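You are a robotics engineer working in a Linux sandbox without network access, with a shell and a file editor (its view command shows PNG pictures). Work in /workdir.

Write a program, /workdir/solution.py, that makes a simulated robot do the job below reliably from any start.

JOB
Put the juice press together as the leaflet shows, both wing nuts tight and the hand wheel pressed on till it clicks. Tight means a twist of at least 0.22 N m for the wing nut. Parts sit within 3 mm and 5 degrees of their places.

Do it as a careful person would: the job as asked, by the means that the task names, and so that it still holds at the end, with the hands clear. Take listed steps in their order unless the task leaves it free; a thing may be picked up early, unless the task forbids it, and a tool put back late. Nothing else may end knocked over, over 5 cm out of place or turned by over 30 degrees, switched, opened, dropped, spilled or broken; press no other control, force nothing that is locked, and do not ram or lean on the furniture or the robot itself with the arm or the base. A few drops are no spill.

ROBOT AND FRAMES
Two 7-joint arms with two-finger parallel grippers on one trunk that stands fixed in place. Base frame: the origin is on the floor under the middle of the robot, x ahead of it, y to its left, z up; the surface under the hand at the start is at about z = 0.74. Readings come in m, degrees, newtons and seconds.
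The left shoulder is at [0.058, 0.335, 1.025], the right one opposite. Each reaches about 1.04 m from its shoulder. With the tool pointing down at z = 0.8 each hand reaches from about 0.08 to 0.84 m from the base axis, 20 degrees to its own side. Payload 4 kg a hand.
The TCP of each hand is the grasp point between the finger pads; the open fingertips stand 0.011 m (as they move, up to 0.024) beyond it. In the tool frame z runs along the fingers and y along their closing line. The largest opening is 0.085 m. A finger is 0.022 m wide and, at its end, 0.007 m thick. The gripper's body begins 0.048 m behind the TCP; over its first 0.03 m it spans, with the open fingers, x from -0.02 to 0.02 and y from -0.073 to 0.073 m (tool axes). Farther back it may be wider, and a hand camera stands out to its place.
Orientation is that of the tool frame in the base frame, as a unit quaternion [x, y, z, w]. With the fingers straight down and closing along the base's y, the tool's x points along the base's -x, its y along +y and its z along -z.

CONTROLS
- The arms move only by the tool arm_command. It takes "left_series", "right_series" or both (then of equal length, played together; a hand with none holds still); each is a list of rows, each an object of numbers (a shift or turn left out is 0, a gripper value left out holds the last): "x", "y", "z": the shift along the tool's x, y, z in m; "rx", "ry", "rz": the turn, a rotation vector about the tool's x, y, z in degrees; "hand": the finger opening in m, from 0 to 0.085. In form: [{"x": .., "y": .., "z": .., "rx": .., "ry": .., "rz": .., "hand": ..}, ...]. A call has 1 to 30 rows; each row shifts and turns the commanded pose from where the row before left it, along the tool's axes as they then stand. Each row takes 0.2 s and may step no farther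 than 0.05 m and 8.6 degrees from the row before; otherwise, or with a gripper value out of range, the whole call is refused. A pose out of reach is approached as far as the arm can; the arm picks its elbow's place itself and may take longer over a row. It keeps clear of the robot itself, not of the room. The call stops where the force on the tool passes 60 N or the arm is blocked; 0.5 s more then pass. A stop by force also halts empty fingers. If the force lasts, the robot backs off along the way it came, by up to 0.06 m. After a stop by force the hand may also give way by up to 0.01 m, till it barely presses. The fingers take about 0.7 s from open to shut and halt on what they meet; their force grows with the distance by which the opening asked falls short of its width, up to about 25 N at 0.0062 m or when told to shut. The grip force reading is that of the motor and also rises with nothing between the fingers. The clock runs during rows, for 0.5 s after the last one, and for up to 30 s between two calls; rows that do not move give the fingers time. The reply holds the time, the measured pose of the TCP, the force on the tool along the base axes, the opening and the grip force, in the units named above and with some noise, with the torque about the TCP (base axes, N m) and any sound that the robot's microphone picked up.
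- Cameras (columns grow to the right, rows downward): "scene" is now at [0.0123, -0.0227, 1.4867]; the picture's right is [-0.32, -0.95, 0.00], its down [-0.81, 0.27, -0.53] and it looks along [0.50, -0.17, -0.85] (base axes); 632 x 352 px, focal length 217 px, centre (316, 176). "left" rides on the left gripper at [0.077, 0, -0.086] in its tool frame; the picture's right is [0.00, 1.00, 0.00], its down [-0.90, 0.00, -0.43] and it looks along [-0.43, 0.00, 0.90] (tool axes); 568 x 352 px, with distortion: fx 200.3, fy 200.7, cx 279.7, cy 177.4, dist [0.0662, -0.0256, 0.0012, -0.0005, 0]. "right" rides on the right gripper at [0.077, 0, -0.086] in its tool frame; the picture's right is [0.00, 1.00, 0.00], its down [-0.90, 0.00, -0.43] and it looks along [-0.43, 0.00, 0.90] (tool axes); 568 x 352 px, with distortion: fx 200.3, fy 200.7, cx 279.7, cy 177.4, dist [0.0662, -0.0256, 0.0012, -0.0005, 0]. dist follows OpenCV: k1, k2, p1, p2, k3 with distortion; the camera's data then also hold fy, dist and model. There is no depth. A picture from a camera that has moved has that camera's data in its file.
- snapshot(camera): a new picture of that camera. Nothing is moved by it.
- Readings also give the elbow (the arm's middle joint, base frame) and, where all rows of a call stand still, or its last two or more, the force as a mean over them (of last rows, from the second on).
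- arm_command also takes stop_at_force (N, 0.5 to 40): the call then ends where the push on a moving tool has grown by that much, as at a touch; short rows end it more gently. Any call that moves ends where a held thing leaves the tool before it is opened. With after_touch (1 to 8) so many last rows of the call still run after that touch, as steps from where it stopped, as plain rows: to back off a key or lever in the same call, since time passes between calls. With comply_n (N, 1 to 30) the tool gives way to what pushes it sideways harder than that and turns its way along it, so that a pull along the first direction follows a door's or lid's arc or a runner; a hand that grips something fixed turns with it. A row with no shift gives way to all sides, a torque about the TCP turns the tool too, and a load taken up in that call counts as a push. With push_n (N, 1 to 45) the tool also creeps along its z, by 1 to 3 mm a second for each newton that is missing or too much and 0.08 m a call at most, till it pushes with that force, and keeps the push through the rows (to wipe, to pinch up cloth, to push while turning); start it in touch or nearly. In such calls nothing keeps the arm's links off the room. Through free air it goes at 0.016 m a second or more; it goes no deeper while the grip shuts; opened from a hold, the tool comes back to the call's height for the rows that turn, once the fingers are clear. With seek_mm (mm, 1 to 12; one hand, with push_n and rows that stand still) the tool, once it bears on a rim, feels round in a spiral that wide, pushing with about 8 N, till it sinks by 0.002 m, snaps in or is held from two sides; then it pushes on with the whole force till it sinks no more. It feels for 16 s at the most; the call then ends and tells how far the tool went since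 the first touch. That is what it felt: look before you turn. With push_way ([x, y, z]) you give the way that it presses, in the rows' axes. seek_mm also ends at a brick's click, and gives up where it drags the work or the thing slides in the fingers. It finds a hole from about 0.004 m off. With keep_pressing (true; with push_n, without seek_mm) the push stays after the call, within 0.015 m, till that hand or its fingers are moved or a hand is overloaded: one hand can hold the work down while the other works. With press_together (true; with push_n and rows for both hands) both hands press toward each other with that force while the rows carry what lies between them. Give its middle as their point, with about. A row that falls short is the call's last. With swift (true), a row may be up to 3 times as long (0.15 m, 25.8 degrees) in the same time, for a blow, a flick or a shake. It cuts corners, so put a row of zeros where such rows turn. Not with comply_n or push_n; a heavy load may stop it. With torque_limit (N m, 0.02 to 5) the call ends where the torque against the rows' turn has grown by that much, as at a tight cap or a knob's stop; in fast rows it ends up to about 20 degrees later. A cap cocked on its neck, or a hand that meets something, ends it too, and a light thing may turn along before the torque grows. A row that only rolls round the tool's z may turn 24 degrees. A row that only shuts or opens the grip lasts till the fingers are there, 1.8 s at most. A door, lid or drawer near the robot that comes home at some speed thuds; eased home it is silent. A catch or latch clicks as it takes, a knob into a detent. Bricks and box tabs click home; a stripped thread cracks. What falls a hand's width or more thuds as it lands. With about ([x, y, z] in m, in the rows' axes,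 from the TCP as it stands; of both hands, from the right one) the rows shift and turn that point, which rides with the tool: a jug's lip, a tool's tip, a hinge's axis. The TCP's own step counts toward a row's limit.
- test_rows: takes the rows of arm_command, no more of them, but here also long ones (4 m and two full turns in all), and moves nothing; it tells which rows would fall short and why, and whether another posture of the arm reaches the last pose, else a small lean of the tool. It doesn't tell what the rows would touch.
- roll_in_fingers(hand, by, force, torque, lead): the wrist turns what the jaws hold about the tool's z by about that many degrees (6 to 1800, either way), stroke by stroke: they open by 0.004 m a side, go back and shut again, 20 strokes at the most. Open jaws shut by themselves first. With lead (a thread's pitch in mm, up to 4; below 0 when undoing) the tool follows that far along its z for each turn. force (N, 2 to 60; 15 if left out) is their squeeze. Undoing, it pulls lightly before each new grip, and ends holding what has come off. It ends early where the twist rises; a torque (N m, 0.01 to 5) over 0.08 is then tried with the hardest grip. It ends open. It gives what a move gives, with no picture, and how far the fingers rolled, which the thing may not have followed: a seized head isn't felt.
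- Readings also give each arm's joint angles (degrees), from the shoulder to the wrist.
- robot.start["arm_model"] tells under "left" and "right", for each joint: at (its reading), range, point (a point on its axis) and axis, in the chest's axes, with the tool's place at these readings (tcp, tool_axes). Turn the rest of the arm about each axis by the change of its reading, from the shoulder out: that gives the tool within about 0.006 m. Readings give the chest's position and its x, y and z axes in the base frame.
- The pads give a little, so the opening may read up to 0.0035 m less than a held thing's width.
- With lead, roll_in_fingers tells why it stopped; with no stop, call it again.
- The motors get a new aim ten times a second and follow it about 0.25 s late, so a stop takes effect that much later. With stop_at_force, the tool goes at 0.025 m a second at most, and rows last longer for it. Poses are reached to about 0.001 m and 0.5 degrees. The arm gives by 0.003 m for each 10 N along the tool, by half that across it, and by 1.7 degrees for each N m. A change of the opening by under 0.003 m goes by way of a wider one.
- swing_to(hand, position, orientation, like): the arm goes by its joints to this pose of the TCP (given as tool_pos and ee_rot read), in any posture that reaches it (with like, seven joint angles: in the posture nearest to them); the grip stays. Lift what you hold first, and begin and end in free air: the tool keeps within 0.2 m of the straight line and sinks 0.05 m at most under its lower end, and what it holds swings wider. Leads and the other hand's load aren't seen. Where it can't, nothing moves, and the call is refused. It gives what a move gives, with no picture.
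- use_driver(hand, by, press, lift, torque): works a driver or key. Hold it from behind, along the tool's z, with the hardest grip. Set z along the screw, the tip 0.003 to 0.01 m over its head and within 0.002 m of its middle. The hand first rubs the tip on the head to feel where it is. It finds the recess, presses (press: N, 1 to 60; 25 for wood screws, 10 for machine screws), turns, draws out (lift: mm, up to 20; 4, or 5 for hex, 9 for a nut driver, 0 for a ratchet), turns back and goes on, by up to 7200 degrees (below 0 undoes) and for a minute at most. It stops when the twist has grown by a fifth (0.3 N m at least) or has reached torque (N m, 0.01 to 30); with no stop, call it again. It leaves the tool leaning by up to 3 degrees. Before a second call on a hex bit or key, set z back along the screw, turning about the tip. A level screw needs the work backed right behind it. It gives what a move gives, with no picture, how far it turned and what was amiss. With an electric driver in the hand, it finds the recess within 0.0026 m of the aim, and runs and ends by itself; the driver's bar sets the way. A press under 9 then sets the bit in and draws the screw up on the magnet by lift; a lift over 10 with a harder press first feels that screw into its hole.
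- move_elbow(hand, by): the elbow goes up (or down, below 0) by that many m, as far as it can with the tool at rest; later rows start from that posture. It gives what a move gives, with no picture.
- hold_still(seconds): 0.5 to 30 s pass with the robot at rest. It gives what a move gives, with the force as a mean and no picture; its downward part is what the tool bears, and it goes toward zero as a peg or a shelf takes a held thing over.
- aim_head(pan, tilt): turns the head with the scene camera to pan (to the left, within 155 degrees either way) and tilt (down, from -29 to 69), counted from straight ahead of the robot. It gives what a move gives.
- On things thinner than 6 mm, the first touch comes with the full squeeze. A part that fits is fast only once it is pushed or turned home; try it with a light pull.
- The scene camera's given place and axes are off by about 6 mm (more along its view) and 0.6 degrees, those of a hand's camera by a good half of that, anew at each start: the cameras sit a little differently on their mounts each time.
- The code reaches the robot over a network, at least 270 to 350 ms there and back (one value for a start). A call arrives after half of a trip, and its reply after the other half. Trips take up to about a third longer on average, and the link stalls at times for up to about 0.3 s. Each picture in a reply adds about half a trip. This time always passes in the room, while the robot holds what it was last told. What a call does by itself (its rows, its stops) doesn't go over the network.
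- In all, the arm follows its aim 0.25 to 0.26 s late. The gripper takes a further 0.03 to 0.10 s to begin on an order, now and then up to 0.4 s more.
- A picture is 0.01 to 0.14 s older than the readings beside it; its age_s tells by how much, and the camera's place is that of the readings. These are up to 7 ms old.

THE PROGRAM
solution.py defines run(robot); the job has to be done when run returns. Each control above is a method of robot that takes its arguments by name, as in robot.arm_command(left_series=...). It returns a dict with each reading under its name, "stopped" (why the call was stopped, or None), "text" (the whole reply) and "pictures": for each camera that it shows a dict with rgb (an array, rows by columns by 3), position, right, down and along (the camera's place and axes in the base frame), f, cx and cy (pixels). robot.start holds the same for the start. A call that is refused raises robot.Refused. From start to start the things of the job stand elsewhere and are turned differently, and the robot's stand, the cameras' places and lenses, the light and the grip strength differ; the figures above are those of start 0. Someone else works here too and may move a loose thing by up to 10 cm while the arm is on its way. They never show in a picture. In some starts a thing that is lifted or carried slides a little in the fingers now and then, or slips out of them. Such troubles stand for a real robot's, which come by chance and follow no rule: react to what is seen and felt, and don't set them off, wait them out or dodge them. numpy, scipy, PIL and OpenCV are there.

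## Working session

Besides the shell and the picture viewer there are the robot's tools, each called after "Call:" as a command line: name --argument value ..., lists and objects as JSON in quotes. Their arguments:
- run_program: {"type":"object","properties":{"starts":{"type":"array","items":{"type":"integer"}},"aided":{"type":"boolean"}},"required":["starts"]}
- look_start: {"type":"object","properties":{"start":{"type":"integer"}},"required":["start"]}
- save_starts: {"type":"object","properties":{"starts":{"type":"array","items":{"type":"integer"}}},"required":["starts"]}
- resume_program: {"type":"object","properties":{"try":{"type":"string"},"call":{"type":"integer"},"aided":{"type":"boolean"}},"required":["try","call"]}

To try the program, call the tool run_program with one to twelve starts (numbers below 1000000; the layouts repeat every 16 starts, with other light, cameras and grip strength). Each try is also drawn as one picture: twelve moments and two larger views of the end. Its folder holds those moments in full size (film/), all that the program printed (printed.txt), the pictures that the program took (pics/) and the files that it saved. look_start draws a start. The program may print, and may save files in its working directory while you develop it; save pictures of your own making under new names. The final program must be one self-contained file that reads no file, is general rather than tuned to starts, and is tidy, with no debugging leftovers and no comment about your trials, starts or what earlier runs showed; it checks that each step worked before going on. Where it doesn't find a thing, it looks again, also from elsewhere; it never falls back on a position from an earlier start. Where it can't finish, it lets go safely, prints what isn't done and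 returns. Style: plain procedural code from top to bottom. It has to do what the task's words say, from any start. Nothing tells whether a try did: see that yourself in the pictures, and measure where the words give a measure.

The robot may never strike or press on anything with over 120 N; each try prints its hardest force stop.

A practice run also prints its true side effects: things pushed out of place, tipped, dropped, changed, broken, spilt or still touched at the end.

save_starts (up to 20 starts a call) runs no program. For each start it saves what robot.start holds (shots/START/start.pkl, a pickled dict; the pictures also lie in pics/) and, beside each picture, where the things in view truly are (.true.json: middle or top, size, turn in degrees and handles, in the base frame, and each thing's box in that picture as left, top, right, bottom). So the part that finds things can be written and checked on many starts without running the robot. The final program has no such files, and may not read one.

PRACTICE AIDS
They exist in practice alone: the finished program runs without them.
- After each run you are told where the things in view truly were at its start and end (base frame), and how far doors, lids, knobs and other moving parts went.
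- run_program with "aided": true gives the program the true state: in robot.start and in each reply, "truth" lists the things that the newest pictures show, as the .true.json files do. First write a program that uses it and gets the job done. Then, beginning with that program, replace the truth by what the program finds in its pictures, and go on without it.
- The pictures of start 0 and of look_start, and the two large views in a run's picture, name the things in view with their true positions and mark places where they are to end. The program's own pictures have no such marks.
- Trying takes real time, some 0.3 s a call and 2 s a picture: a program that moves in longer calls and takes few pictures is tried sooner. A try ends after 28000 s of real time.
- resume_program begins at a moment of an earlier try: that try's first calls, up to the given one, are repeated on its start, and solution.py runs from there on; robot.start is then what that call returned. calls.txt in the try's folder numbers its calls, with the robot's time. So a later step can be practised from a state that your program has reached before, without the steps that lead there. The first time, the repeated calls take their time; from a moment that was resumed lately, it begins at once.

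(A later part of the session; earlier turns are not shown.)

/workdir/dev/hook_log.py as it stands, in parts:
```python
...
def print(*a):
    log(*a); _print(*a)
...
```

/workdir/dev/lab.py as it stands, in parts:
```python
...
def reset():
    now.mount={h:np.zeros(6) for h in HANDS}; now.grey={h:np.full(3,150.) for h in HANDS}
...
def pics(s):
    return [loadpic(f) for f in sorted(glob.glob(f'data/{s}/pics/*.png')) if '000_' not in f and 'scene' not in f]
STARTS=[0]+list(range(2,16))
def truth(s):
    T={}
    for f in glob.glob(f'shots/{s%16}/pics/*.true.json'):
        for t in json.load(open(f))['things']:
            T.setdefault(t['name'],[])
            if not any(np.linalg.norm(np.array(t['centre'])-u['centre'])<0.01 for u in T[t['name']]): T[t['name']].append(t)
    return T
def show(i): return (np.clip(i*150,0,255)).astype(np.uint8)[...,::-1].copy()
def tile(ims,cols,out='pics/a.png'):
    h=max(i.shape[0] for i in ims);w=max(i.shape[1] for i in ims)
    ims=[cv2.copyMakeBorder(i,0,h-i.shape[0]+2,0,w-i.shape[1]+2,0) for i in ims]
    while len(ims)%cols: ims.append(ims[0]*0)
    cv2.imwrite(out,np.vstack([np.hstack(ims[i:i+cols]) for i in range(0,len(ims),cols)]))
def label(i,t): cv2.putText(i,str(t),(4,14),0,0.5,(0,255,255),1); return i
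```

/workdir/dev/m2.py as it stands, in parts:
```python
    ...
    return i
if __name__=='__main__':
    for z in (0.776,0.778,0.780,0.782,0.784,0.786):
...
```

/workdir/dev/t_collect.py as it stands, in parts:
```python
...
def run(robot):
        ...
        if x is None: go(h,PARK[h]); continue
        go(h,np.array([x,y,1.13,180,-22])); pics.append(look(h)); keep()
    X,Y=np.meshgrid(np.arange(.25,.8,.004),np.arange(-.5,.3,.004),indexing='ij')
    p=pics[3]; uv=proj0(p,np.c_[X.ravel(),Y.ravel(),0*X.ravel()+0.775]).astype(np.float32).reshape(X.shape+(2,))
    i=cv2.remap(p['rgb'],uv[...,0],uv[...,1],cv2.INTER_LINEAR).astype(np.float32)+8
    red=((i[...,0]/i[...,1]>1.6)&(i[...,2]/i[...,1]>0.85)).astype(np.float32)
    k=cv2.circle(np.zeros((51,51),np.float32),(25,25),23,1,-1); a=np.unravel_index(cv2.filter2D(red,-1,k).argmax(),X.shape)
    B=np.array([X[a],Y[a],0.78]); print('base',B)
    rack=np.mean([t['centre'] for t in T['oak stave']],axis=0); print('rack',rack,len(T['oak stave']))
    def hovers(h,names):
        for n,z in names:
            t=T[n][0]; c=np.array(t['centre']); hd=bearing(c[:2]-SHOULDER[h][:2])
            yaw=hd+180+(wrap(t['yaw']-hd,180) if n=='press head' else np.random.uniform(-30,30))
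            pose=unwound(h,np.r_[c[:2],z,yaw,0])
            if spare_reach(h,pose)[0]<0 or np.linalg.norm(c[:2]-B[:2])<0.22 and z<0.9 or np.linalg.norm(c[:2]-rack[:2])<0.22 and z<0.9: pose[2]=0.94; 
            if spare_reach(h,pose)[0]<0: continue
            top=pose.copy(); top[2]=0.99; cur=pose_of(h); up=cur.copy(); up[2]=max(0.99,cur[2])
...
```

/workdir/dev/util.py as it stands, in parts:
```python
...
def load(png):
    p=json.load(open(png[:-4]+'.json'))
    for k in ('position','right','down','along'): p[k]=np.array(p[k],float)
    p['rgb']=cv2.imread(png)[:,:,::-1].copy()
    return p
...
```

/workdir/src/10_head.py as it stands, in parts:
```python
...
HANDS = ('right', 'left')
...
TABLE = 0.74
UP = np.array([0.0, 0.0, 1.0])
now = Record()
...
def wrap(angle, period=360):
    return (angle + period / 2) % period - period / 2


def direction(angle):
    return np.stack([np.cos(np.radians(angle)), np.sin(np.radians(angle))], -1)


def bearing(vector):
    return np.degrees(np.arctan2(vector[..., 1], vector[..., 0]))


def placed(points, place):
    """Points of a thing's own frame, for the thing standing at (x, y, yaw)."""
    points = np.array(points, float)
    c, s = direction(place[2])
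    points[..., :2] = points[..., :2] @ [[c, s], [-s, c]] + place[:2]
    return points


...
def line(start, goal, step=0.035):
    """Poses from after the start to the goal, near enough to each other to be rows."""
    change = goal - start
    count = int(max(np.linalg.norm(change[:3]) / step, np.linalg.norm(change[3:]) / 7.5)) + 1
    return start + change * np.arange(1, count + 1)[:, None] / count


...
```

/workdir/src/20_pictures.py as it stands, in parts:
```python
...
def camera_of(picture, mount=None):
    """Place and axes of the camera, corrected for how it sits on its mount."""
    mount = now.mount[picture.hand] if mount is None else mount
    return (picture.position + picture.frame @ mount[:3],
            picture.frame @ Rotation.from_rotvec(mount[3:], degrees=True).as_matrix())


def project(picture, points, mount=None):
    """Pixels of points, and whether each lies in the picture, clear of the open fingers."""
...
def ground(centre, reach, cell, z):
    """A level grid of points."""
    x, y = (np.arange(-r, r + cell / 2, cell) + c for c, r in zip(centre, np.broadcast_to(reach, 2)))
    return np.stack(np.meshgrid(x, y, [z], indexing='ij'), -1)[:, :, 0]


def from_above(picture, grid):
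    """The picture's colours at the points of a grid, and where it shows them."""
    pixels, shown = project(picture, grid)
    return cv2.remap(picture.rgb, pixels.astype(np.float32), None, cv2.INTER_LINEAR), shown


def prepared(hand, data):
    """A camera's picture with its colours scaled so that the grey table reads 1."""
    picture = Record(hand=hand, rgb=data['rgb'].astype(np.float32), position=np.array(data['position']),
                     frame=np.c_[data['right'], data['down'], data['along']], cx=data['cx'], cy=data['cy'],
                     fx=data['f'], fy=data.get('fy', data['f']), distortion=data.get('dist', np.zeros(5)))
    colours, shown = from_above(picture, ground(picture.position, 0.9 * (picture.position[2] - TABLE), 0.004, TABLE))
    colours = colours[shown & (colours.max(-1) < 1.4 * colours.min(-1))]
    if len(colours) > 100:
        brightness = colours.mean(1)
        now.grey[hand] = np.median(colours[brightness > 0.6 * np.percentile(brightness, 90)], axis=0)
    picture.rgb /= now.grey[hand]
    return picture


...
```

View /workdir/pics/a.png

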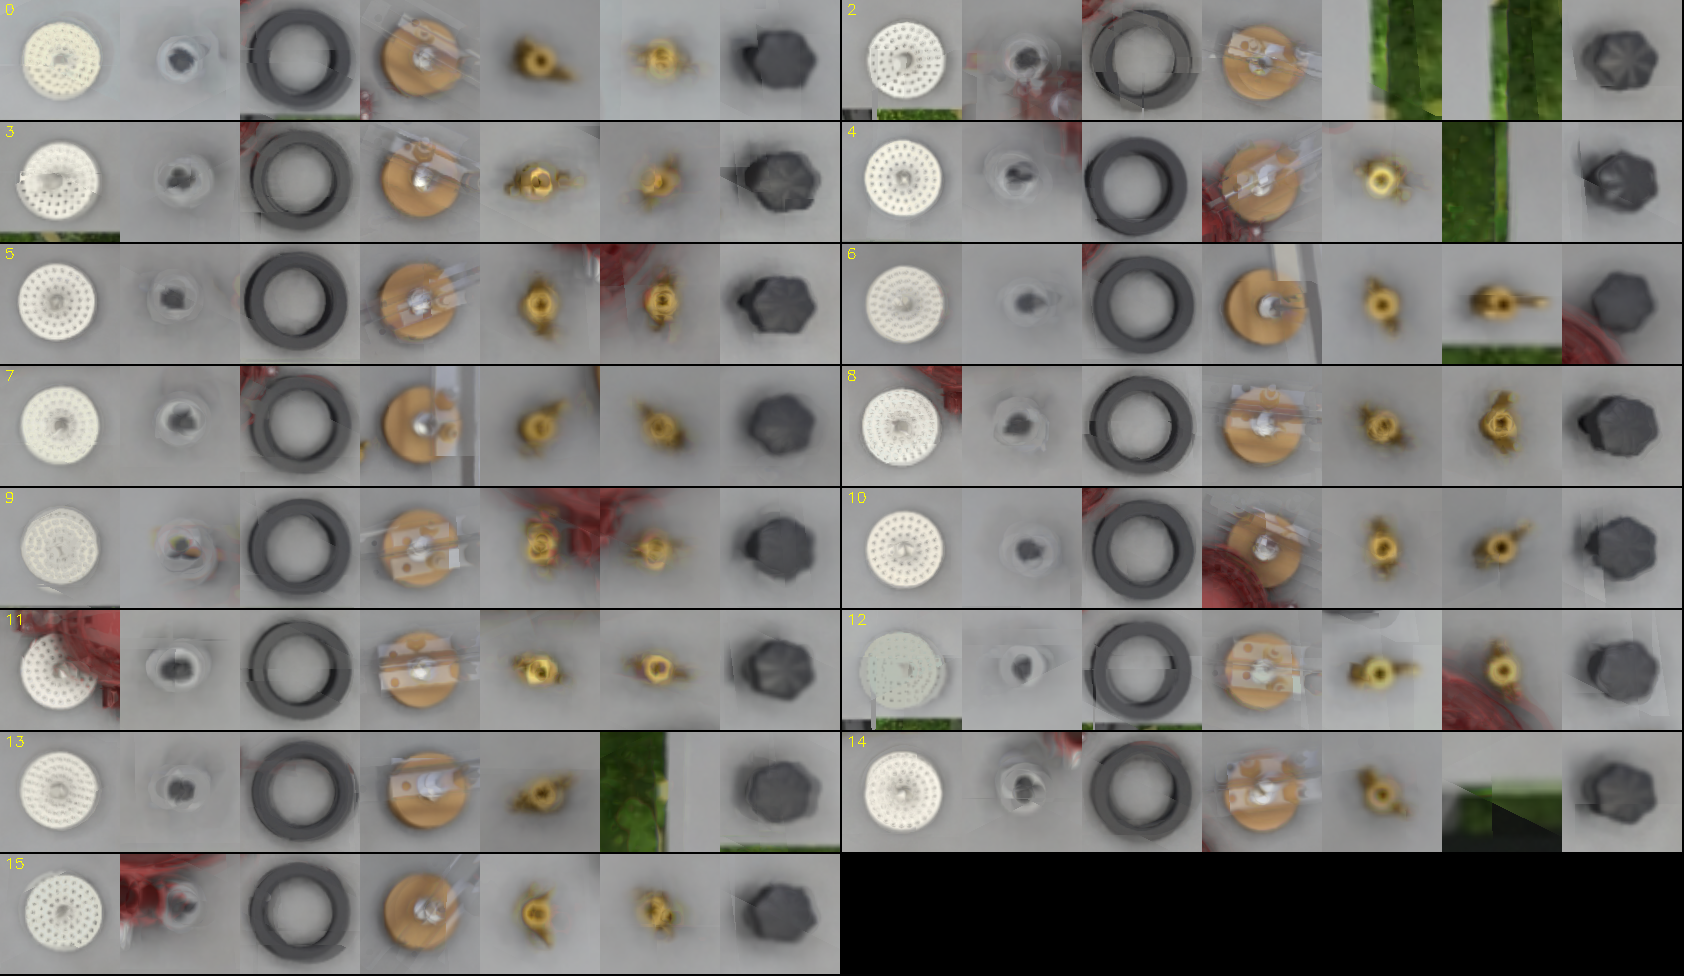

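View /workdir/pics/b.png

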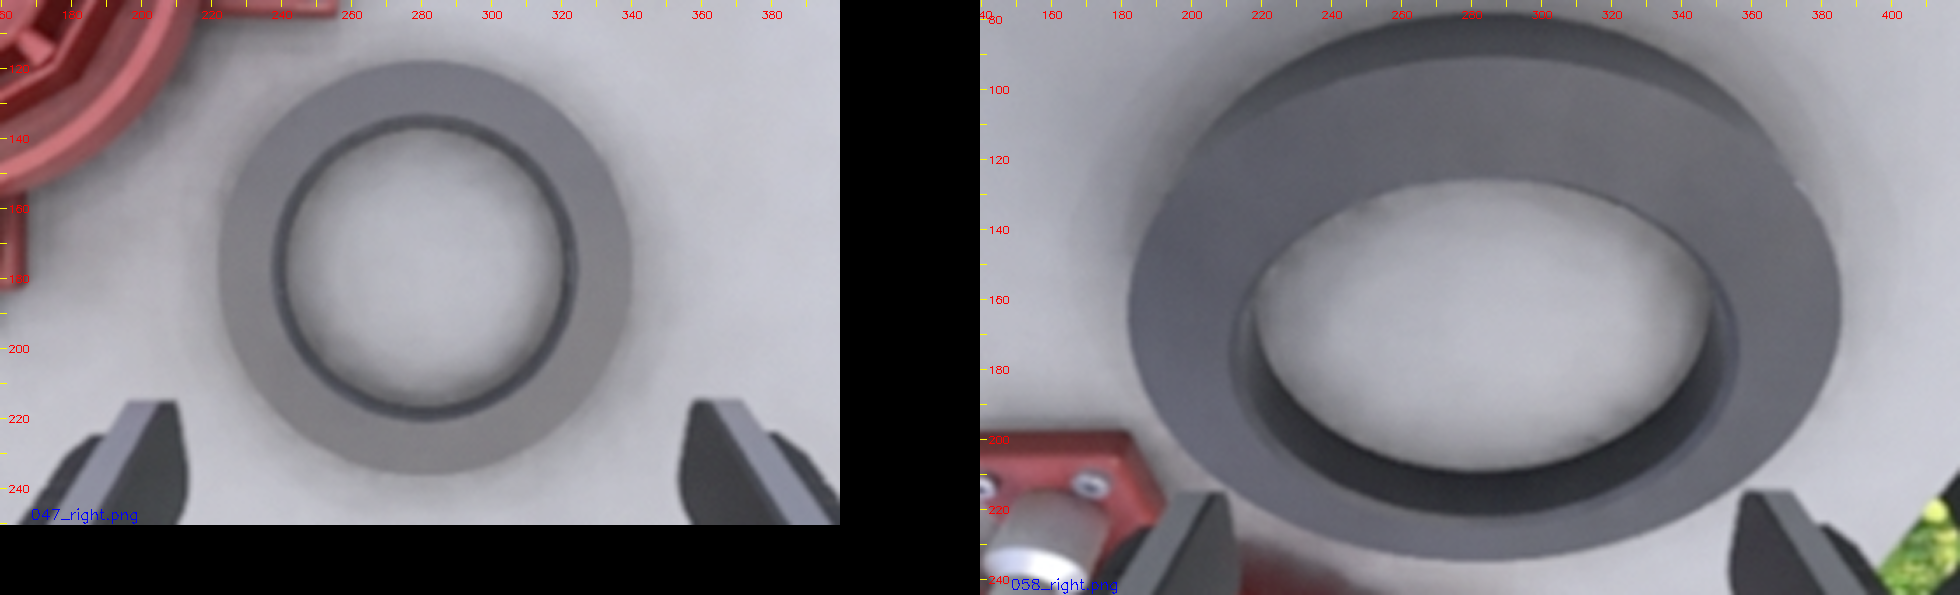

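```bash
cd /workdir; cat > src/15_shapes.py <<'E'

# ---------------------------------------------------------------- the things
# A thing's place is (x, y, yaw, height of its underside). It is made of upright solids, each a
# rounded box: (x, y, half length, half width, radius, foot, top). A radius below 0 makes a hole.
# "seen" solids have the thing's colour; "others" only hide it or stand in the way.

def disc(radius, foot, top, x=0.0, y=0.0):
    return x, y, 0, 0, radius, foot, top


def box(half_x, half_y, foot, top, x=0.0, y=0.0):
    return x, y, half_x, half_y, 0, foot, top


def shape_of(colour, level, seen, others=(), period=0):
    return Record(colour=colour, level=level, seen=list(seen), others=list(others), period=period)


POST, SOCKET, POCKET, RIM = 0.112, 0.107, 0.062, 0.0915
SLOTS = [(0.04 * column - 0.1, 0.07 * row - 0.035) for row in range(2) for column in range(6)]
BAR = box(0.128, 0.013, 0.070, 0.086)
SHAPES = {
    'base': shape_of('red', 0.03, period=360, seen=[
        disc(RIM, 0.016, 0.038), box(0.022, 0.135, 0, 0.012), box(0.04, 0.02, 0, 0.012, -0.085),
        disc(0.017, 0.012, 0.036, -SOCKET)], others=[
        disc(0.072, 0.02, 0.042), box(0.015, 0.005, 0.012, 0.024, -0.135),
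        *(solid for y in (-POST, POST) for solid in (disc(0.012, 0.012, 0.034, 0, y), disc(0.008, 0.034, 0.196, 0, y)))]),
    'rack': shape_of('yellow', 0.010, period=180, seen=[box(0.125, 0.052, 0, 0.012)],
                     others=[box(0.116, 0.009, 0.012, 0.026, 0, y) for y in (-0.035, 0.035)]),
    'leaflet': shape_of('white', 0.008, period=360, seen=[box(0.012, 0.18, 0, 0.06, 0.012)], others=[
        box(0.06, 0.185, 0.06, 0.09 + 0.05 * k, 0.08 + 0.018 * k) for k in range(6)]),
    'drain plate': shape_of('white', 0.005, [disc(0.0505, 0, 0.005)], [disc(0.011, 0.005, 0.030)]),
    'strainer': shape_of('dark', 0.029, [disc(0.007, 0.017, 0.034)]),
    'stave': shape_of('yellow', 0.09, [box(0.012, 0.005, 0, 0.1)], period=180),
    'hoop': shape_of('dark', 0.012, [disc(0.073, 0, 0.018), disc(-0.051, 0, 0.015)]),
    'press head': shape_of('yellow', 0.010, [disc(0.0495, 0, 0.014)], [BAR, disc(0.012, 0.014, 0.116)], period=180),
    'wing nut': shape_of('yellow', 0.008, period=180, seen=[
        disc(0.0095, 0, 0.010), box(0.006, 0.002, 0.006, 0.018, 0.015), box(0.006, 0.002, 0.006, 0.018, -0.015)]),
    'hand wheel': shape_of('dark', 0.020, period=60, seen=[disc(0.0257, 0.014, 0.024), disc(0.013, 0, 0.014)] + [
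        disc(0.008, 0.014, 0.024, *0.0207 * direction(angle)) for angle in range(0, 360, 60)]),
}
TINTS = {'red': (1, -2, 1), 'yellow': (0, 1, -1), 'dark': (-0.6, -0.4, 0), 'white': (0.3, 0.4, 0.3)}


def outline(solid):
    """Corners of a solid, counterclockwise; those of a hole clockwise."""
    x, y, half_x, half_y, radius = solid[:5]
    if radius:
        return abs(radius) * direction(np.sign(radius) * np.arange(0, 360, 7.5)) + [x, y]
    return np.array([[1, 1], [-1, 1], [-1, -1], [1, -1]]) * [half_x, half_y] + [x, y]


def in_room(points, place):
    return placed(points, place) + place[3] * UP


def pillars(things):
    """The solids of things as rows of (x, y, cos, sin, half length, half width, radius, top)."""
    rows = [(*placed(solid[:2], thing.place), *direction(thing.place[2]), *solid[2:5], solid[6] + thing.place[3])
            for thing in things for solid in SHAPES[thing.kind].seen + SHAPES[thing.kind].others if solid[4] >= 0]
    return np.array(rows).reshape(-1, 8)


def beside(points, rows):
    """Level distance from each point to each pillar."""
    x, y = points[..., 0, None] - rows[:, 0], points[..., 1, None] - rows[:, 1]
    along, across = abs(x * rows[:, 2] + y * rows[:, 3]) - rows[:, 4], abs(y * rows[:, 2] - x * rows[:, 3]) - rows[:, 5]
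    return np.hypot(np.maximum(along, 0), np.maximum(across, 0)) + np.minimum(np.maximum(along, across), 0) - rows[:, 6]

E
cat > src/30_find.py <<'E'

# ---------------------------------------------------------------- finding things

def mosaic(pictures, grid):
    """The median of the pictures on a level grid: what stands at that level comes out sharp."""
    layers, shown = map(np.array, zip(*(from_above(picture, grid) for picture in pictures)))
    layers[~shown] = np.inf
    layers.sort(axis=0)
    count = shown.sum(0)[None, ..., None]
    middle = sum(np.take_along_axis(layers, np.maximum(index, 0), 0)[0] for index in ((count - 1) // 2, count // 2)) / 2
    return np.where(count[0] > 0, middle, 1).astype(np.float32)


def ramp(value, zero, one):
    return np.clip((value - zero) / (one - zero), 0, 1)


def likeness(rgb, colour):
    """How well pixels fit a colour's name, from 0 to 1."""
    red, green, blue = np.moveaxis(rgb, -1, 0)
    total = red + green + blue + 0.1
    grey = ramp((rgb.max(-1) - rgb.min(-1)) / total, 0.13, 0.07)
    if colour == 'red':
        return ramp((red - 2 * green + blue) / total, 0.06, 0.18)
    if colour == 'yellow':
        return ramp((green - blue) / total, 0.035, 0.09) * ramp((red - green) / total, 0, 0.025)
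    if colour == 'dark':
        return ramp(total, 2.75, 1.75) * grey
    if colour == 'white':
        return ramp(total, 3.1, 3.55) * grey
    return ramp(total, 1.9, 2.3) * grey


def find_table(pictures):
    """Corners of the table top."""
    grid = ground((0.6, 0), (0.55, 1.0), 0.005, TABLE)
    shown = np.any([project(picture, grid)[1] for picture in pictures], axis=0)
    grey = (shown & (likeness(mosaic(pictures, grid), 'grey') > 0.5)).astype(np.uint8)
    _, labels, stats, _ = cv2.connectedComponentsWithStats(cv2.morphologyEx(grey, cv2.MORPH_OPEN, np.ones((5, 5))))
    top = grid[labels == 1 + stats[1:, cv2.CC_STAT_AREA].argmax()]
    return cv2.convexHull(top[:, :2].astype(np.float32))[:, 0]


def painted(outlines, corner, cell, size):
    """A mask of outlines on a grid that begins at this corner."""
    mask = np.zeros(size, np.uint8)
    for points in outlines:
        solid = cv2.contourArea(points.astype(np.float32), oriented=True) > 0
        cv2.fillPoly(mask, [((points - corner)[:, ::-1] / cell * 16).round().astype(np.int32)], int(solid), shift=4)
    return mask


def detect(kind, pictures, known, centre=(0.58, -0.1), reach=(0.42, 0.8), floor=TABLE):
    """The place, off the known things, where the pictures look most like this kind of thing, and how much."""
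    shape = SHAPES[kind]
    size = max(np.linalg.norm(outline(solid), axis=1).max() for solid in shape.seen)
    cell = float(np.clip(size / 16, 0.0015, 0.004))
    grid = ground(centre, np.add(reach, size), cell, floor + shape.level)
    image = likeness(mosaic(pictures, grid), shape.colour)
    taken = [placed(outline(solid), thing.place) for thing in known
             for solid in SHAPES[thing.kind].seen + SHAPES[thing.kind].others if solid[5] < 0.065]
    free = painted([now.table], grid[0, 0, :2], cell, image.shape) > painted(taken, grid[0, 0, :2], cell, image.shape)
    band = int(np.clip(0.6 * size, 0.007, 0.02) / cell)
    half = int(size / cell) + band + 1
    best = 0, None
    for yaw in range(0, shape.period, 5) if size > 0.1 else [0]:
        seen = shape.seen if size > 0.025 else shape.seen[:1]
        inside, unsure = (painted([placed(outline(solid), (0, 0, yaw)) for solid in solids], -half * cell, cell,
                                  (2 * half + 1,) * 2) for solids in (seen, shape.others if size > 0.1 else []))
        near, far = (cv2.dilate(inside, cv2.getStructuringElement(cv2.MORPH_ELLIPSE, (2 * n + 1,) * 2)) for n in (1, band))
        around = far > near | unsure
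        score = cv2.filter2D(image, -1, inside / inside.sum() - around / around.sum()) * free
        index = np.unravel_index(score.argmax(), score.shape)
        if score[index] > best[0]:
            best = score[index], np.r_[grid[index][:2], yaw, floor]
    return best

E
cat > dev/a2.py <<'E'
exec(open('/workdir/dev/lab.py').read())
res={}; ims=[]
for s in STARTS:
    t0=time.time(); P=pics(s)[:8]; T=truth(s); line_=f'{s:2d} '; now.table=find_table(P); known=[]
    g=ground((0.58,-0.1),(0.42,0.78),0.0032,0.755); im=show(mosaic(P,g))
    px=lambda p:((p-g[0,0,:2])[:,::-1]/0.0032).round().astype(np.int32)
    cv2.polylines(im,[px(now.table)],1,(255,0,0))
    for name,tn in (('base',0),('leaflet',0),('rack',0),('hoop','basket hoop'),('press head','press head'),('drain plate','drain plate'),('hand wheel',0),('wing nut',0),('wing nut',0),('strainer','juice strainer')):
        sc,pl=detect(name,P,known); known.append(Record(kind=name,place=pl))
        sc2,pl2=detect(name,P,known) if name not in('base','leaflet','rack') else (0,0)
        e=f"e{1000*np.linalg.norm(pl[:2]-T[tn][0]['centre'][:2]):.0f}" if tn else ''
        line_+=f"{name[-5:]} {sc:.2f}/{sc2:.2f} {e} | "
        cv2.polylines(im,[px(placed(outline(o),pl)) for o in SHAPES[name].seen],1,(0,255,0))
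    res[s]=known; print(line_,round(time.time()-t0),flush=True); ims.append(label(im[::-1,::-1].copy(),s))
pickle.dump(res,open('dev/coarse.pkl','wb')); tile(ims,4)
E
time python dev/a2.py
```

```text
 0 base 0.86/0.00  | aflet 0.86/0.00  | rack 0.85/0.00  | hoop 0.79/0.79 e4 |  head 0.55/0.23 e2 | plate 0.56/0.43 e544 | wheel 0.79/0.47  | g nut 0.88/0.82  | g nut 0.82/0.63  | ainer 0.74/0.52 e1 |  7
 2 base 0.81/0.00  | aflet 0.68/0.00  | rack 0.89/0.00  | hoop 0.70/0.70 e3 |  head 0.55/0.17 e4 | plate 0.72/0.58 e3 | wheel 0.81/0.41  | g nut 0.83/0.74  | g nut 0.74/0.64  | ainer 0.77/0.51 e4 |  7
 3 base 0.83/0.00  | aflet 0.72/0.00  | rack 0.90/0.00  | hoop 0.69/0.69 e6 |  head 0.59/0.24 e3 | plate 0.83/0.52 e3 | wheel 0.74/0.39  | g nut 0.82/0.78  | g nut 0.78/0.61  | ainer 0.72/0.72 e896 |  6
 4 base 0.83/0.00  | aflet 0.68/0.00  | rack 0.85/0.00  | hoop 0.81/0.81 e12 |  head 0.48/0.19 e5 | plate 0.70/0.58 e6 | wheel 0.84/0.48  | g nut 0.84/0.82  | g nut 0.82/0.55  | ainer 0.62/0.58 e6 |  6
 5 base 0.85/0.00  | aflet 0.89/0.00  | rack 0.86/0.00  | hoop 0.80/0.80 e9 |  head 0.56/0.18 e6 | plate 0.89/0.54 e6 | wheel 0.46/0.46  | g nut 0.84/0.77  | g nut 0.77/0.58  | ainer 0.82/0.51 e5 |  6
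 6 base 0.85/0.00  | aflet 0.61/0.00  | rack 0.87/0.00  | hoop 0.75/0.75 e2 |  head 0.76/0.18 e3 | plate 0.93/0.64 e2 | wheel 0.78/0.46  | g nut 0.87/0.83  | g nut 0.83/0.61  | ainer 0.73/0.55 e4 |  6
 7 base 0.84/0.00  | aflet 0.74/0.00  | rack 0.91/0.00  | hoop 0.67/0.67 e4 |  head 0.63/0.23 e1 | plate 0.80/0.53 e2 | wheel 0.83/0.43  | g nut 0.85/0.83  | g nut 0.83/0.60  | ainer 0.74/0.55 e4 |  6
 8 base 0.85/0.00  | aflet 0.75/0.00  | rack 0.93/0.00  | hoop 0.85/0.85 e4 |  head 0.52/0.24 e4 | plate 0.75/0.62 e2 | wheel 0.45/0.44  | g nut 0.85/0.76  | g nut 0.76/0.76  | ainer 0.84/0.70 e2 |  6
 9 base 0.86/0.00  | aflet 0.76/0.00  | rack 0.82/0.00  | hoop 0.81/0.81 e1 |  head 0.36/0.16 e1 | plate 0.71/0.44 e4 | wheel 0.84/0.44  | g nut 0.83/0.82  | g nut 0.82/0.47  | ainer 0.66/0.57 e337 |  6
10 base 0.85/0.00  | aflet 0.90/0.00  | rack 0.80/0.00  | hoop 0.74/0.74 e3 |  head 0.50/0.19 e4 | plate 0.72/0.60 e3 | wheel 0.45/0.44  | g nut 0.87/0.83  | g nut 0.83/0.48  | ainer 0.81/0.53 e5 |  6
11 base 0.83/0.00  | aflet 0.74/0.00  | rack 0.88/0.00  | hoop 0.80/0.80 e5 |  head 0.37/0.20 e2 | plate 0.61/0.51 e343 | wheel 0.47/0.47  | g nut 0.87/0.82  | g nut 0.82/0.65  | ainer 0.81/0.67 e3 |  6
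12 base 0.86/0.00  | aflet 0.91/0.00  | rack 0.90/0.00  | hoop 0.77/0.77 e5 |  head 0.38/0.15 e3 | plate 0.54/0.44 e552 | wheel 0.46/0.40  | g nut 0.83/0.52  | g nut 0.52/0.44  | ainer 0.60/0.57 e1 |  7
13 base 0.84/0.00  | aflet 0.79/0.00  | rack 0.92/0.00  | hoop 0.77/0.77 e3 |  head 0.50/0.26 e8 | plate 0.80/0.38 e5 | wheel 0.81/0.44  | g nut 0.80/0.77  | g nut 0.77/0.63  | ainer 0.84/0.65 e1 |  6
14 base 0.83/0.00  | aflet 0.73/0.00  | rack 0.85/0.00  | hoop 0.74/0.74 e6 |  head 0.42/0.26 e1 | plate 0.83/0.61 e3 | wheel 0.80/0.44  | g nut 0.80/0.78  | g nut 0.78/0.68  | ainer 0.68/0.55 e2 |  6
15 base 0.86/0.00  | aflet 0.84/0.00  | rack 0.79/0.00  | hoop 0.82/0.82 e5 |  head 0.67/0.25 e3 | plate 0.69/0.46 e4 | wheel 0.39/0.38  | g nut 0.89/0.68  | g nut 0.68/0.62  | ainer 0.71/0.51 e6 |  6
real	1m34.069s
user	1m29.114s
sys	0m7.393s
```

View /workdir/pics/a.png

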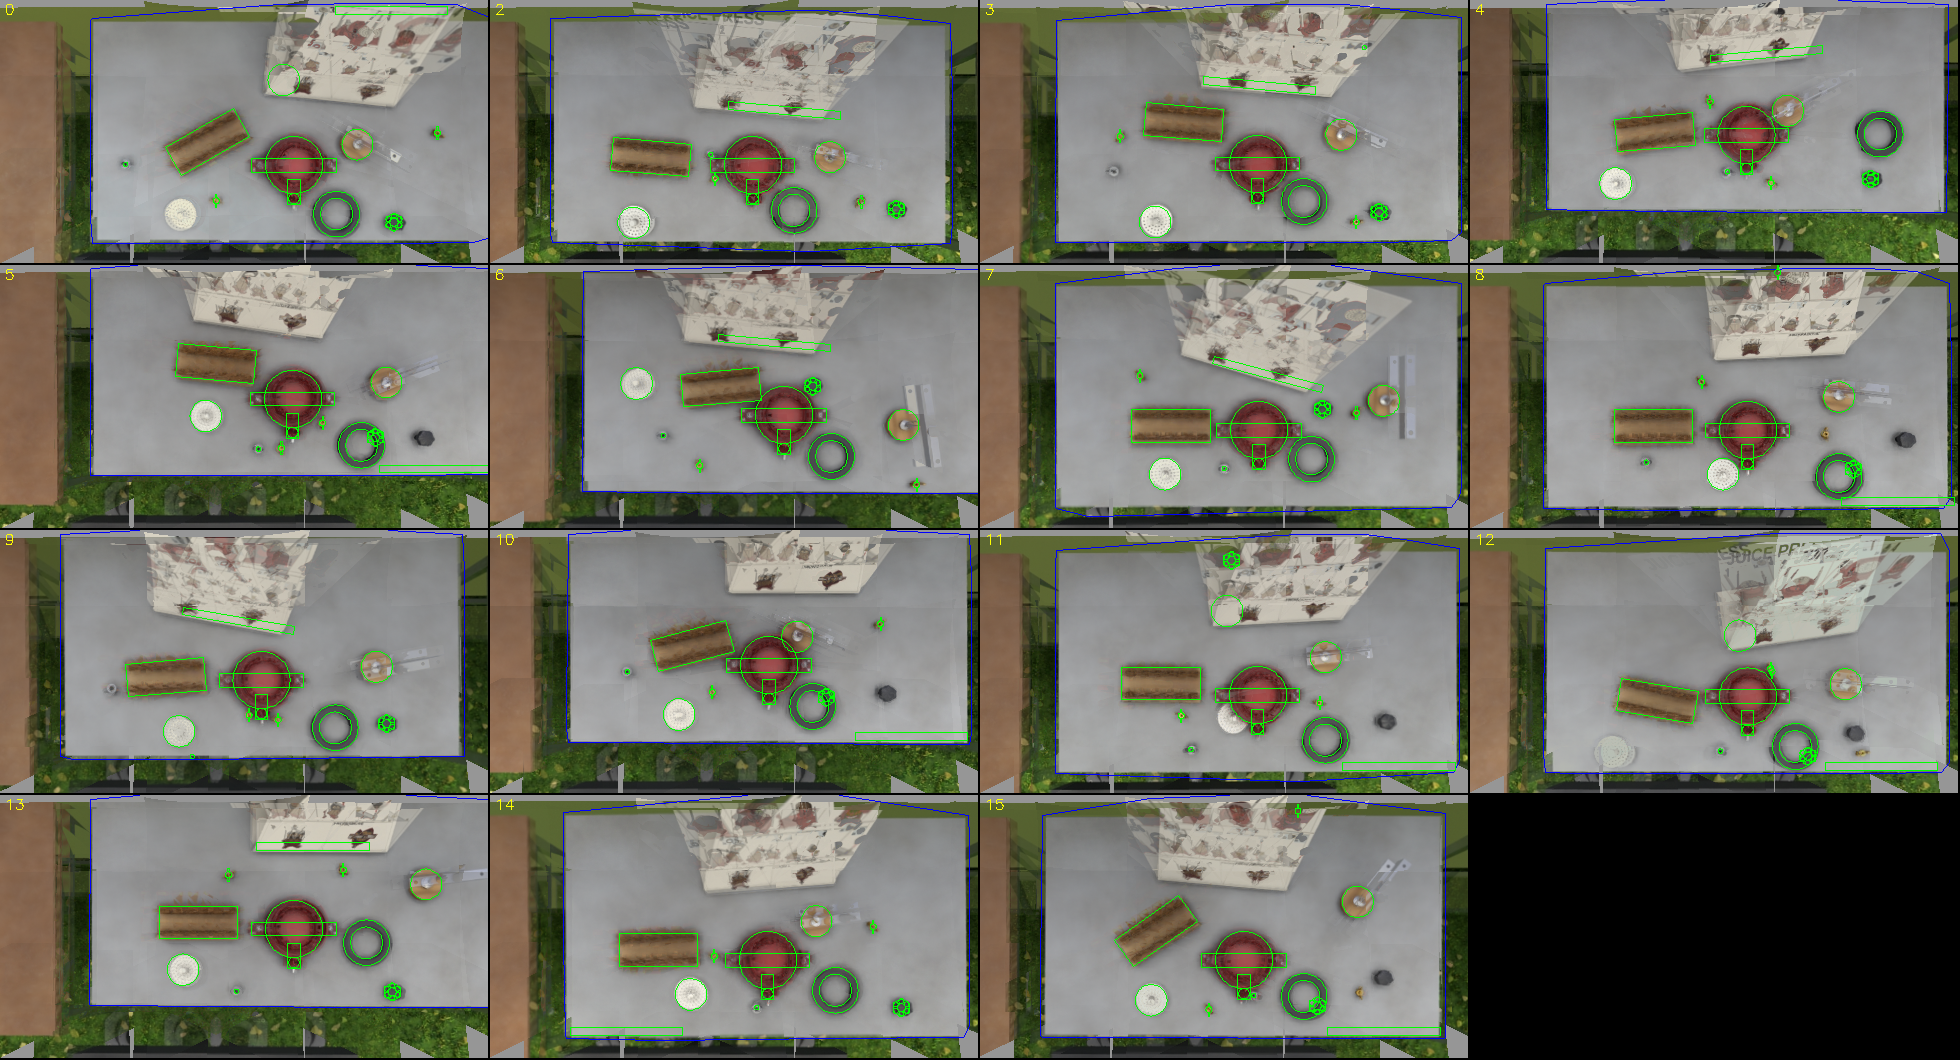

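```bash
cd /workdir; cat > dev/a4.py <<'E'
exec(open('/workdir/dev/lab.py').read())
res=pickle.load(open('dev/coarse.pkl','rb')); ims=[]
for s in (2,9,7):
    P=pics(s); pl=[k.place for k in res[s] if k.kind=='leaflet'][0]; print(pl)
    best=[]
    for tilt in range(5,50,3):
      for dx in (-0.02,-0.01,0,0.01):
        u,v=np.meshgrid(np.arange(0,0.3,0.002),np.arange(-0.15,0.15,0.002),indexing='ij')
        g=in_room(np.stack([dx+u*np.sin(np.radians(tilt)),v,u*np.cos(np.radians(tilt))],-1),pl)
        L=[from_above(p,g) for p in P]; a=np.array([np.where(sh,c[...,1],np.nan) for c,sh in L])
        best.append((np.nanmean(np.nanstd(a,axis=0)[(~np.isnan(a)).sum(0)>2]),tilt,dx))
    _,tilt,dx=min(best); print(sorted(best)[:3])
    u,v=np.meshgrid(np.arange(-0.05,0.45,0.001),np.arange(-0.3,0.3,0.001),indexing='ij')
    g=in_room(np.stack([dx+u*np.sin(np.radians(tilt)),v,u*np.cos(np.radians(tilt))],-1),pl)
    ims.append(show(mosaic(P,g)[::-1,::-1]))
tile(ims,3)
E
python dev/a4.py 2>/dev/null
```

```text
[  0.6344  -0.2616 355.       0.74  ]
[(np.float32(0.12135458), 32, -0.01), (np.float32(0.12312085), 29, 0), (np.float32(0.123229325), 35, -0.02)]
[  0.6984  -0.0816 350.       0.74  ]
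[(np.float32(0.09920543), 29, -0.01), (np.float32(0.10024186), 32, -0.02), (np.float32(0.10206482), 26, 0)]
[  0.6384  -0.2376 345.       0.74  ]
[(np.float32(0.08526717), 29, -0.01), (np.float32(0.08788982), 32, -0.02), (np.float32(0.09310437), 26, 0)]
```

View /workdir/pics/a.png

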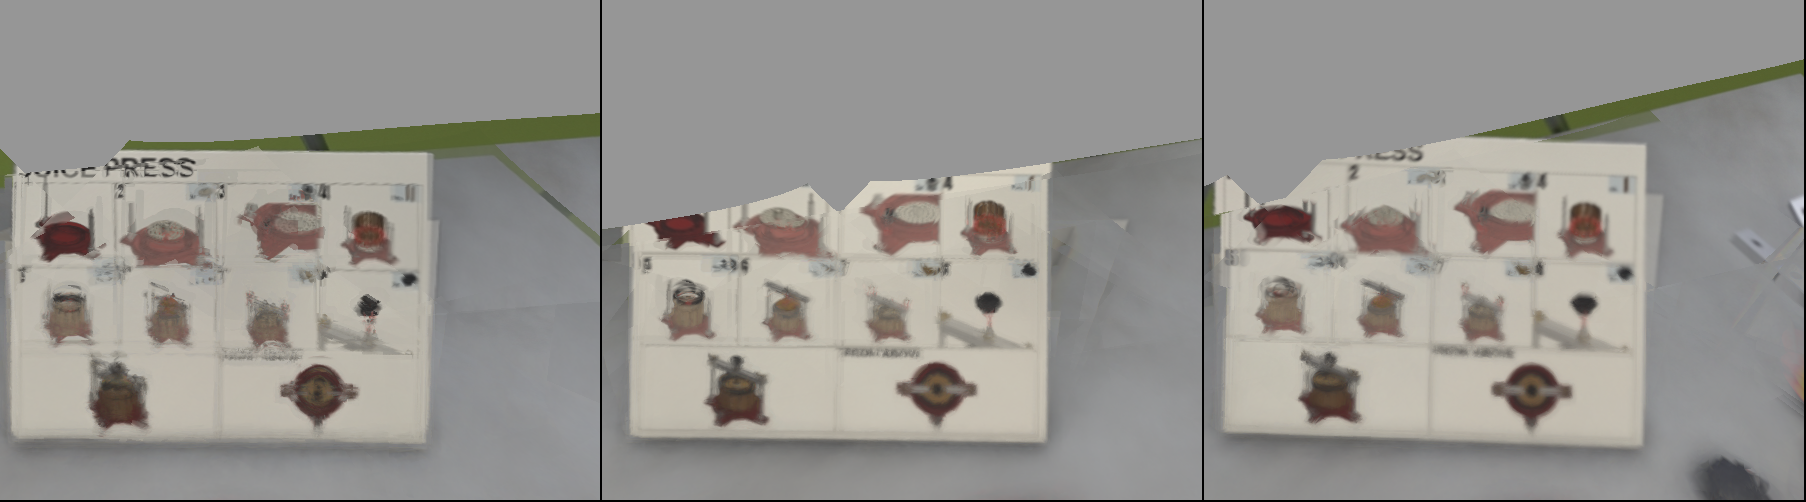

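```bash
cd /workdir; python - <<'E'
s=open('src/15_shapes.py').read()
s=s.replace("""seen=[box(0.012, 0.18, 0, 0.06, 0.012)], others=[
        box(0.06, 0.185, 0.06, 0.09 + 0.05 * k, 0.08 + 0.018 * k) for k in range(6)]),""","""seen=[box(0.012, 0.21, 0, 0.04, 0.012)], others=[
        box(0.075 - 0.0125 * k, 0.22, 0, 0.043 * (k + 1), 0.085 + 0.0125 * k) for k in range(6)]),""")
open('src/15_shapes.py','w').write(s)
s=open('src/30_find.py').read()
s=s.replace("""    free = painted([now.table], grid[0, 0, :2], cell, image.shape) > painted(taken, grid[0, 0, :2], cell, image.shape)
""","""    table = painted([now.table], grid[0, 0, :2], cell, image.shape)
    free = table > painted([cv2.convexHull(points.astype(np.float32))[:, 0] for points in taken], grid[0, 0, :2], cell, image.shape)
    backdrop = np.maximum(image, 1 - cv2.erode(table, np.ones((3, 3))))
""").replace("""        score = cv2.filter2D(image, -1, inside / inside.sum() - around / around.sum()) * free
""","""        score = (cv2.filter2D(image, -1, inside / inside.sum()) - cv2.filter2D(backdrop, -1, around / around.sum())) * free
""").replace("    for yaw in range(0, shape.period, 5) if size > 0.1 else [0]:","    for yaw in range(-shape.period // 2, shape.period // 2, 4) if size > 0.1 else [0]:")
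s+='''

def resampled(loop, spacing):
    """Evenly spaced points round a closed line."""
    loop = np.vstack([loop, loop[:1]])
    way = np.r_[0, np.cumsum(np.linalg.norm(np.diff(loop, axis=0), axis=1))]
    stops = np.linspace(0, way[-1], max(int(way[-1] / spacing), 12), endpoint=False)
    return np.stack([np.interp(stops, way, column) for column in loop.T], 1)


def contour(solid, eye, spacing):
    """The line round a solid as an eye above sees it: the foot of its near side, the top of its far side."""
    corners = outline(solid)
    following = np.roll(corners, -1, 0)
    side, sight = following - corners, eye - corners
    z = np.where(side[:, 0] * sight[:, 1] < side[:, 1] * sight[:, 0], *solid[5:])
    return resampled(np.stack([np.c_[corners, z], np.c_[following, z]], 1).reshape(-1, 3), spacing)


def silhouette(picture, shape, place):
    """Points of a thing's outline against its background, with their pixels and outward normals."""
    eye = placed(camera_of(picture)[0][:2] - place[:2], (0, 0, -place[2]))
    spacing = 2 * np.linalg.norm(picture.position - [*place[:2], place[3]]) / picture.fx
    cover = np.zeros(picture.rgb.shape[:2], np.uint8)
    found = []
    for solid in shape.seen + shape.others:
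        points = contour(solid, eye, spacing)
        pixels, shown = project(picture, in_room(points, place))
        cv2.fillPoly(cover, [np.clip(pixels, -2000, 2000).round().astype(np.int32)], int(solid[4] >= 0))
        if solid in shape.seen:
            normal = (np.roll(pixels, -1, 0) - np.roll(pixels, 1, 0))[:, ::-1] * [-1, 1]
            found.append(np.c_[points, pixels, normal / (np.linalg.norm(normal, axis=1)[:, None] + 1e-9)][shown])
    found = np.vstack(found)
    outside = (found[:, 3:5] + 2.2 * found[:, 5:]).round().astype(int)
    found = found[cover[outside[:, 1], outside[:, 0]] == 0]
    return found[:, :3], found[:, 3:5], found[:, 5:]


def edges(picture, shape, place, reach):
    """For each point of the outline the strongest edge nearby: its pixel, contrast and distance."""
    points, pixels, normal = silhouette(picture, shape, place)
    steps = np.arange(-reach - 1.5, reach + 1.6, 0.5)
    probes = pixels[:, None] + steps[:, None] * normal[:, None]
    if shape.colour not in picture.tinted:
        picture.tinted[shape.colour] = cv2.GaussianBlur(picture.rgb @ np.float32(TINTS[shape.colour]), None, 0.7)
    profile = map_coordinates(picture.tinted[shape.colour], [probes[..., 1], probes[..., 0]], order=1, mode='nearest')
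    drop, steps = profile[:, :-4] - profile[:, 4:], steps[2:-2]
    if shape.colour == 'steel':
        drop = abs(drop)
    best = 1 + (drop * np.exp(-0.5 * (steps / reach) ** 2))[:, 1:-1].argmax(1)
    before, peak, after = (drop[np.arange(len(best)), best + k] for k in (-1, 0, 1))
    offset = steps[best] + 0.5 * np.clip(0.5 * (after - before) / np.maximum(2 * peak - before - after, 1e-6), -1, 1)
    return Record(picture=picture, points=points, pixels=pixels + offset[:, None] * normal, normal=normal,
                  weight=ramp(peak, 0.015, 0.08), contrast=peak, offset=offset)


def misfit(match, place, mount=None):
    return ((project(match.picture, in_room(match.points, place), mount)[0] - match.pixels) * match.normal).sum(1)


def agreement(pictures, shape, place):
    """The share of the outline that lies on an edge of the pictures."""
    matches = [edges(picture, shape, place, 2) for picture in pictures]
    hits = np.concatenate([match.weight * ramp(abs(match.offset), 1.8, 0.8) for match in matches])
    return hits.sum() / (len(hits) + 3)


def fit(pictures, shape, place, reaches=(5, 3, 2), free=(0, 1, 2)):
    """Move a place until the thing's outline lies on the edges in the pictures."""
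    scale = np.eye(4)[[index for index in free if index != 2 or shape.period]] * [0.001, 0.001, 1, 0.001]
    for reach in reaches:
        matches = [edges(picture, shape, place, reach) for picture in pictures]

        def errors(change):
            return np.concatenate([match.weight * misfit(match, place + change @ scale) for match in matches]
                                  + [0.03 * change])

        place = place + least_squares(errors, np.zeros(len(scale)), loss='cauchy', f_scale=0.25 * reach,
                                      diff_step=None, xtol=1e-3).x @ scale
    return place


def calibrate(pictures, fixtures):
    """Fit the places of the fixed things and the mounts of both hand cameras to all the pictures at once."""
    units = np.array([0.001, 0.001, 0.001, 0.1, 0.1, 0.1])
    for reach in (8, 5, 3, 2, 2):
        matches = [(index, edges(picture, shape, thing.place, reach))
                   for index, (thing, shape) in enumerate(fixtures) for picture in pictures]

        def unpacked(values):
            mounts = dict(zip(HANDS, values[:12].reshape(2, 6) * units))
            return mounts, [thing.place + np.r_[change * [0.001, 0.001, 0.1], 0]
                            for (thing, _), change in zip(fixtures, values[12:].reshape(-1, 3))]

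        def errors(values):
            mounts, places = unpacked(values)
            return np.concatenate([match.weight * misfit(match, places[index], mounts[match.picture.hand])
                                   for index, match in matches] + [0.1 * values[:12]])

        start = np.concatenate([now.mount[hand] / units for hand in HANDS] + [np.zeros(3 * len(fixtures))])
        now.mount, places = unpacked(least_squares(errors, start, loss='cauchy', f_scale=0.2 * reach, max_nfev=6).x)
        for (thing, _), place in zip(fixtures, places):
            thing.place = place
'''
open('src/30_find.py','w').write(s)
s=open('src/20_pictures.py').read()
s=s.replace("distortion=data.get('dist', np.zeros(5)))","distortion=data.get('dist', np.zeros(5)), tinted={})")
open('src/20_pictures.py','w').write(s)
E
cat > dev/a5.py <<'E'
exec(open('/workdir/dev/lab.py').read())
res=pickle.load(open('dev/coarse.pkl','rb')); out={}
def full_rack():
    r=SHAPES['rack']; return shape_of('yellow',0.01,r.seen+[box(0.012,0.005,0.012,0.112,x,y) for x,y in SLOTS],r.others,180)
def rack_truth(s):
    c=np.array([t['centre'] for t in truth(s)['oak stave']])[:,:2]; m=c.mean(0); w=np.linalg.svd(c-m)[2][0]
    return np.r_[m,wrap(bearing(w),180)]
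def draw(p,sh,pl,im,k=3):
    m=edges(p,sh,pl,2); px=project(p,in_room(m.points,pl))[0]
    for a,b,w in zip(px,m.pixels,m.weight):
        cv2.circle(im,tuple(((a+.5)*k-.5).round().astype(int)),1,(0,255,0),-1)
        if w>0.5: im[tuple(np.clip(((b+.5)*k-.5).round().astype(int)[::-1],0,[im.shape[0]-1,im.shape[1]-1]))]=(255,0,0)
if __name__=='__main__':
  for s in ([int(a) for a in sys.argv[1:]] or STARTS):
    reset(); t0=time.time(); P=pics(s); P=[p for i,p in enumerate(P) if p.position[2]>1.05]
    K={k.kind:k for k in res[s]}; F=[(K['base'],SHAPES['base']),(K['rack'],full_rack())]
    calibrate(P,F); rt=rack_truth(s); e=K['rack'].place[:3]-rt
    print(s,len(P),'R',now.mount['right']*[1e3,1e3,1e3,1,1,1],'L',now.mount['left']*[1e3,1e3,1e3,1,1,1],'base',K['base'].place[:3],'rackerr',(e[:2]*1000).round(2),round(wrap(e[2],180),2),[round(agreement(P,sh,t.place),2) for t,sh in F],round(time.time()-t0),flush=True)
    out[s]=(dict(now.mount),K['base'].place,K['rack'].place)
  if len(sys.argv)==1: pickle.dump(out,open('dev/calib.pkl','wb'))
  ims=[]
  for p in (P[10],P[12],P[16],P[20]):
    im=cv2.resize(show(p.rgb),None,fx=3,fy=3,interpolation=cv2.INTER_CUBIC)
    for t,sh in F: draw(p,sh,t.place,im)
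    ims.append(im[:750,350:1350])
  tile(ims,2)
E
python dev/a5.py 0 10
```

```text
0 23 R [-1.8757  0.8725  0.5388 -0.3077  0.0533  0.0226] L [ 0.5742  1.1509  3.8484  0.3451 -0.146   0.0049] base [ 0.4706 -0.2604 -0.0637] rackerr [-0.65 -1.18] -0.24 [np.float64(0.89), np.float64(0.68)] 3
10 23 R [ 0.2585 -2.0923  0.9364  0.1546 -0.2114 -0.169 ] L [-2.7365 -0.2811 -3.5536  0.1456 -0.2936  0.5115] base [ 0.5699 -0.2103 -0.0692] rackerr [-1.64 -0.67] 0.05 [np.float64(0.9), np.float64(0.72)] 3
```

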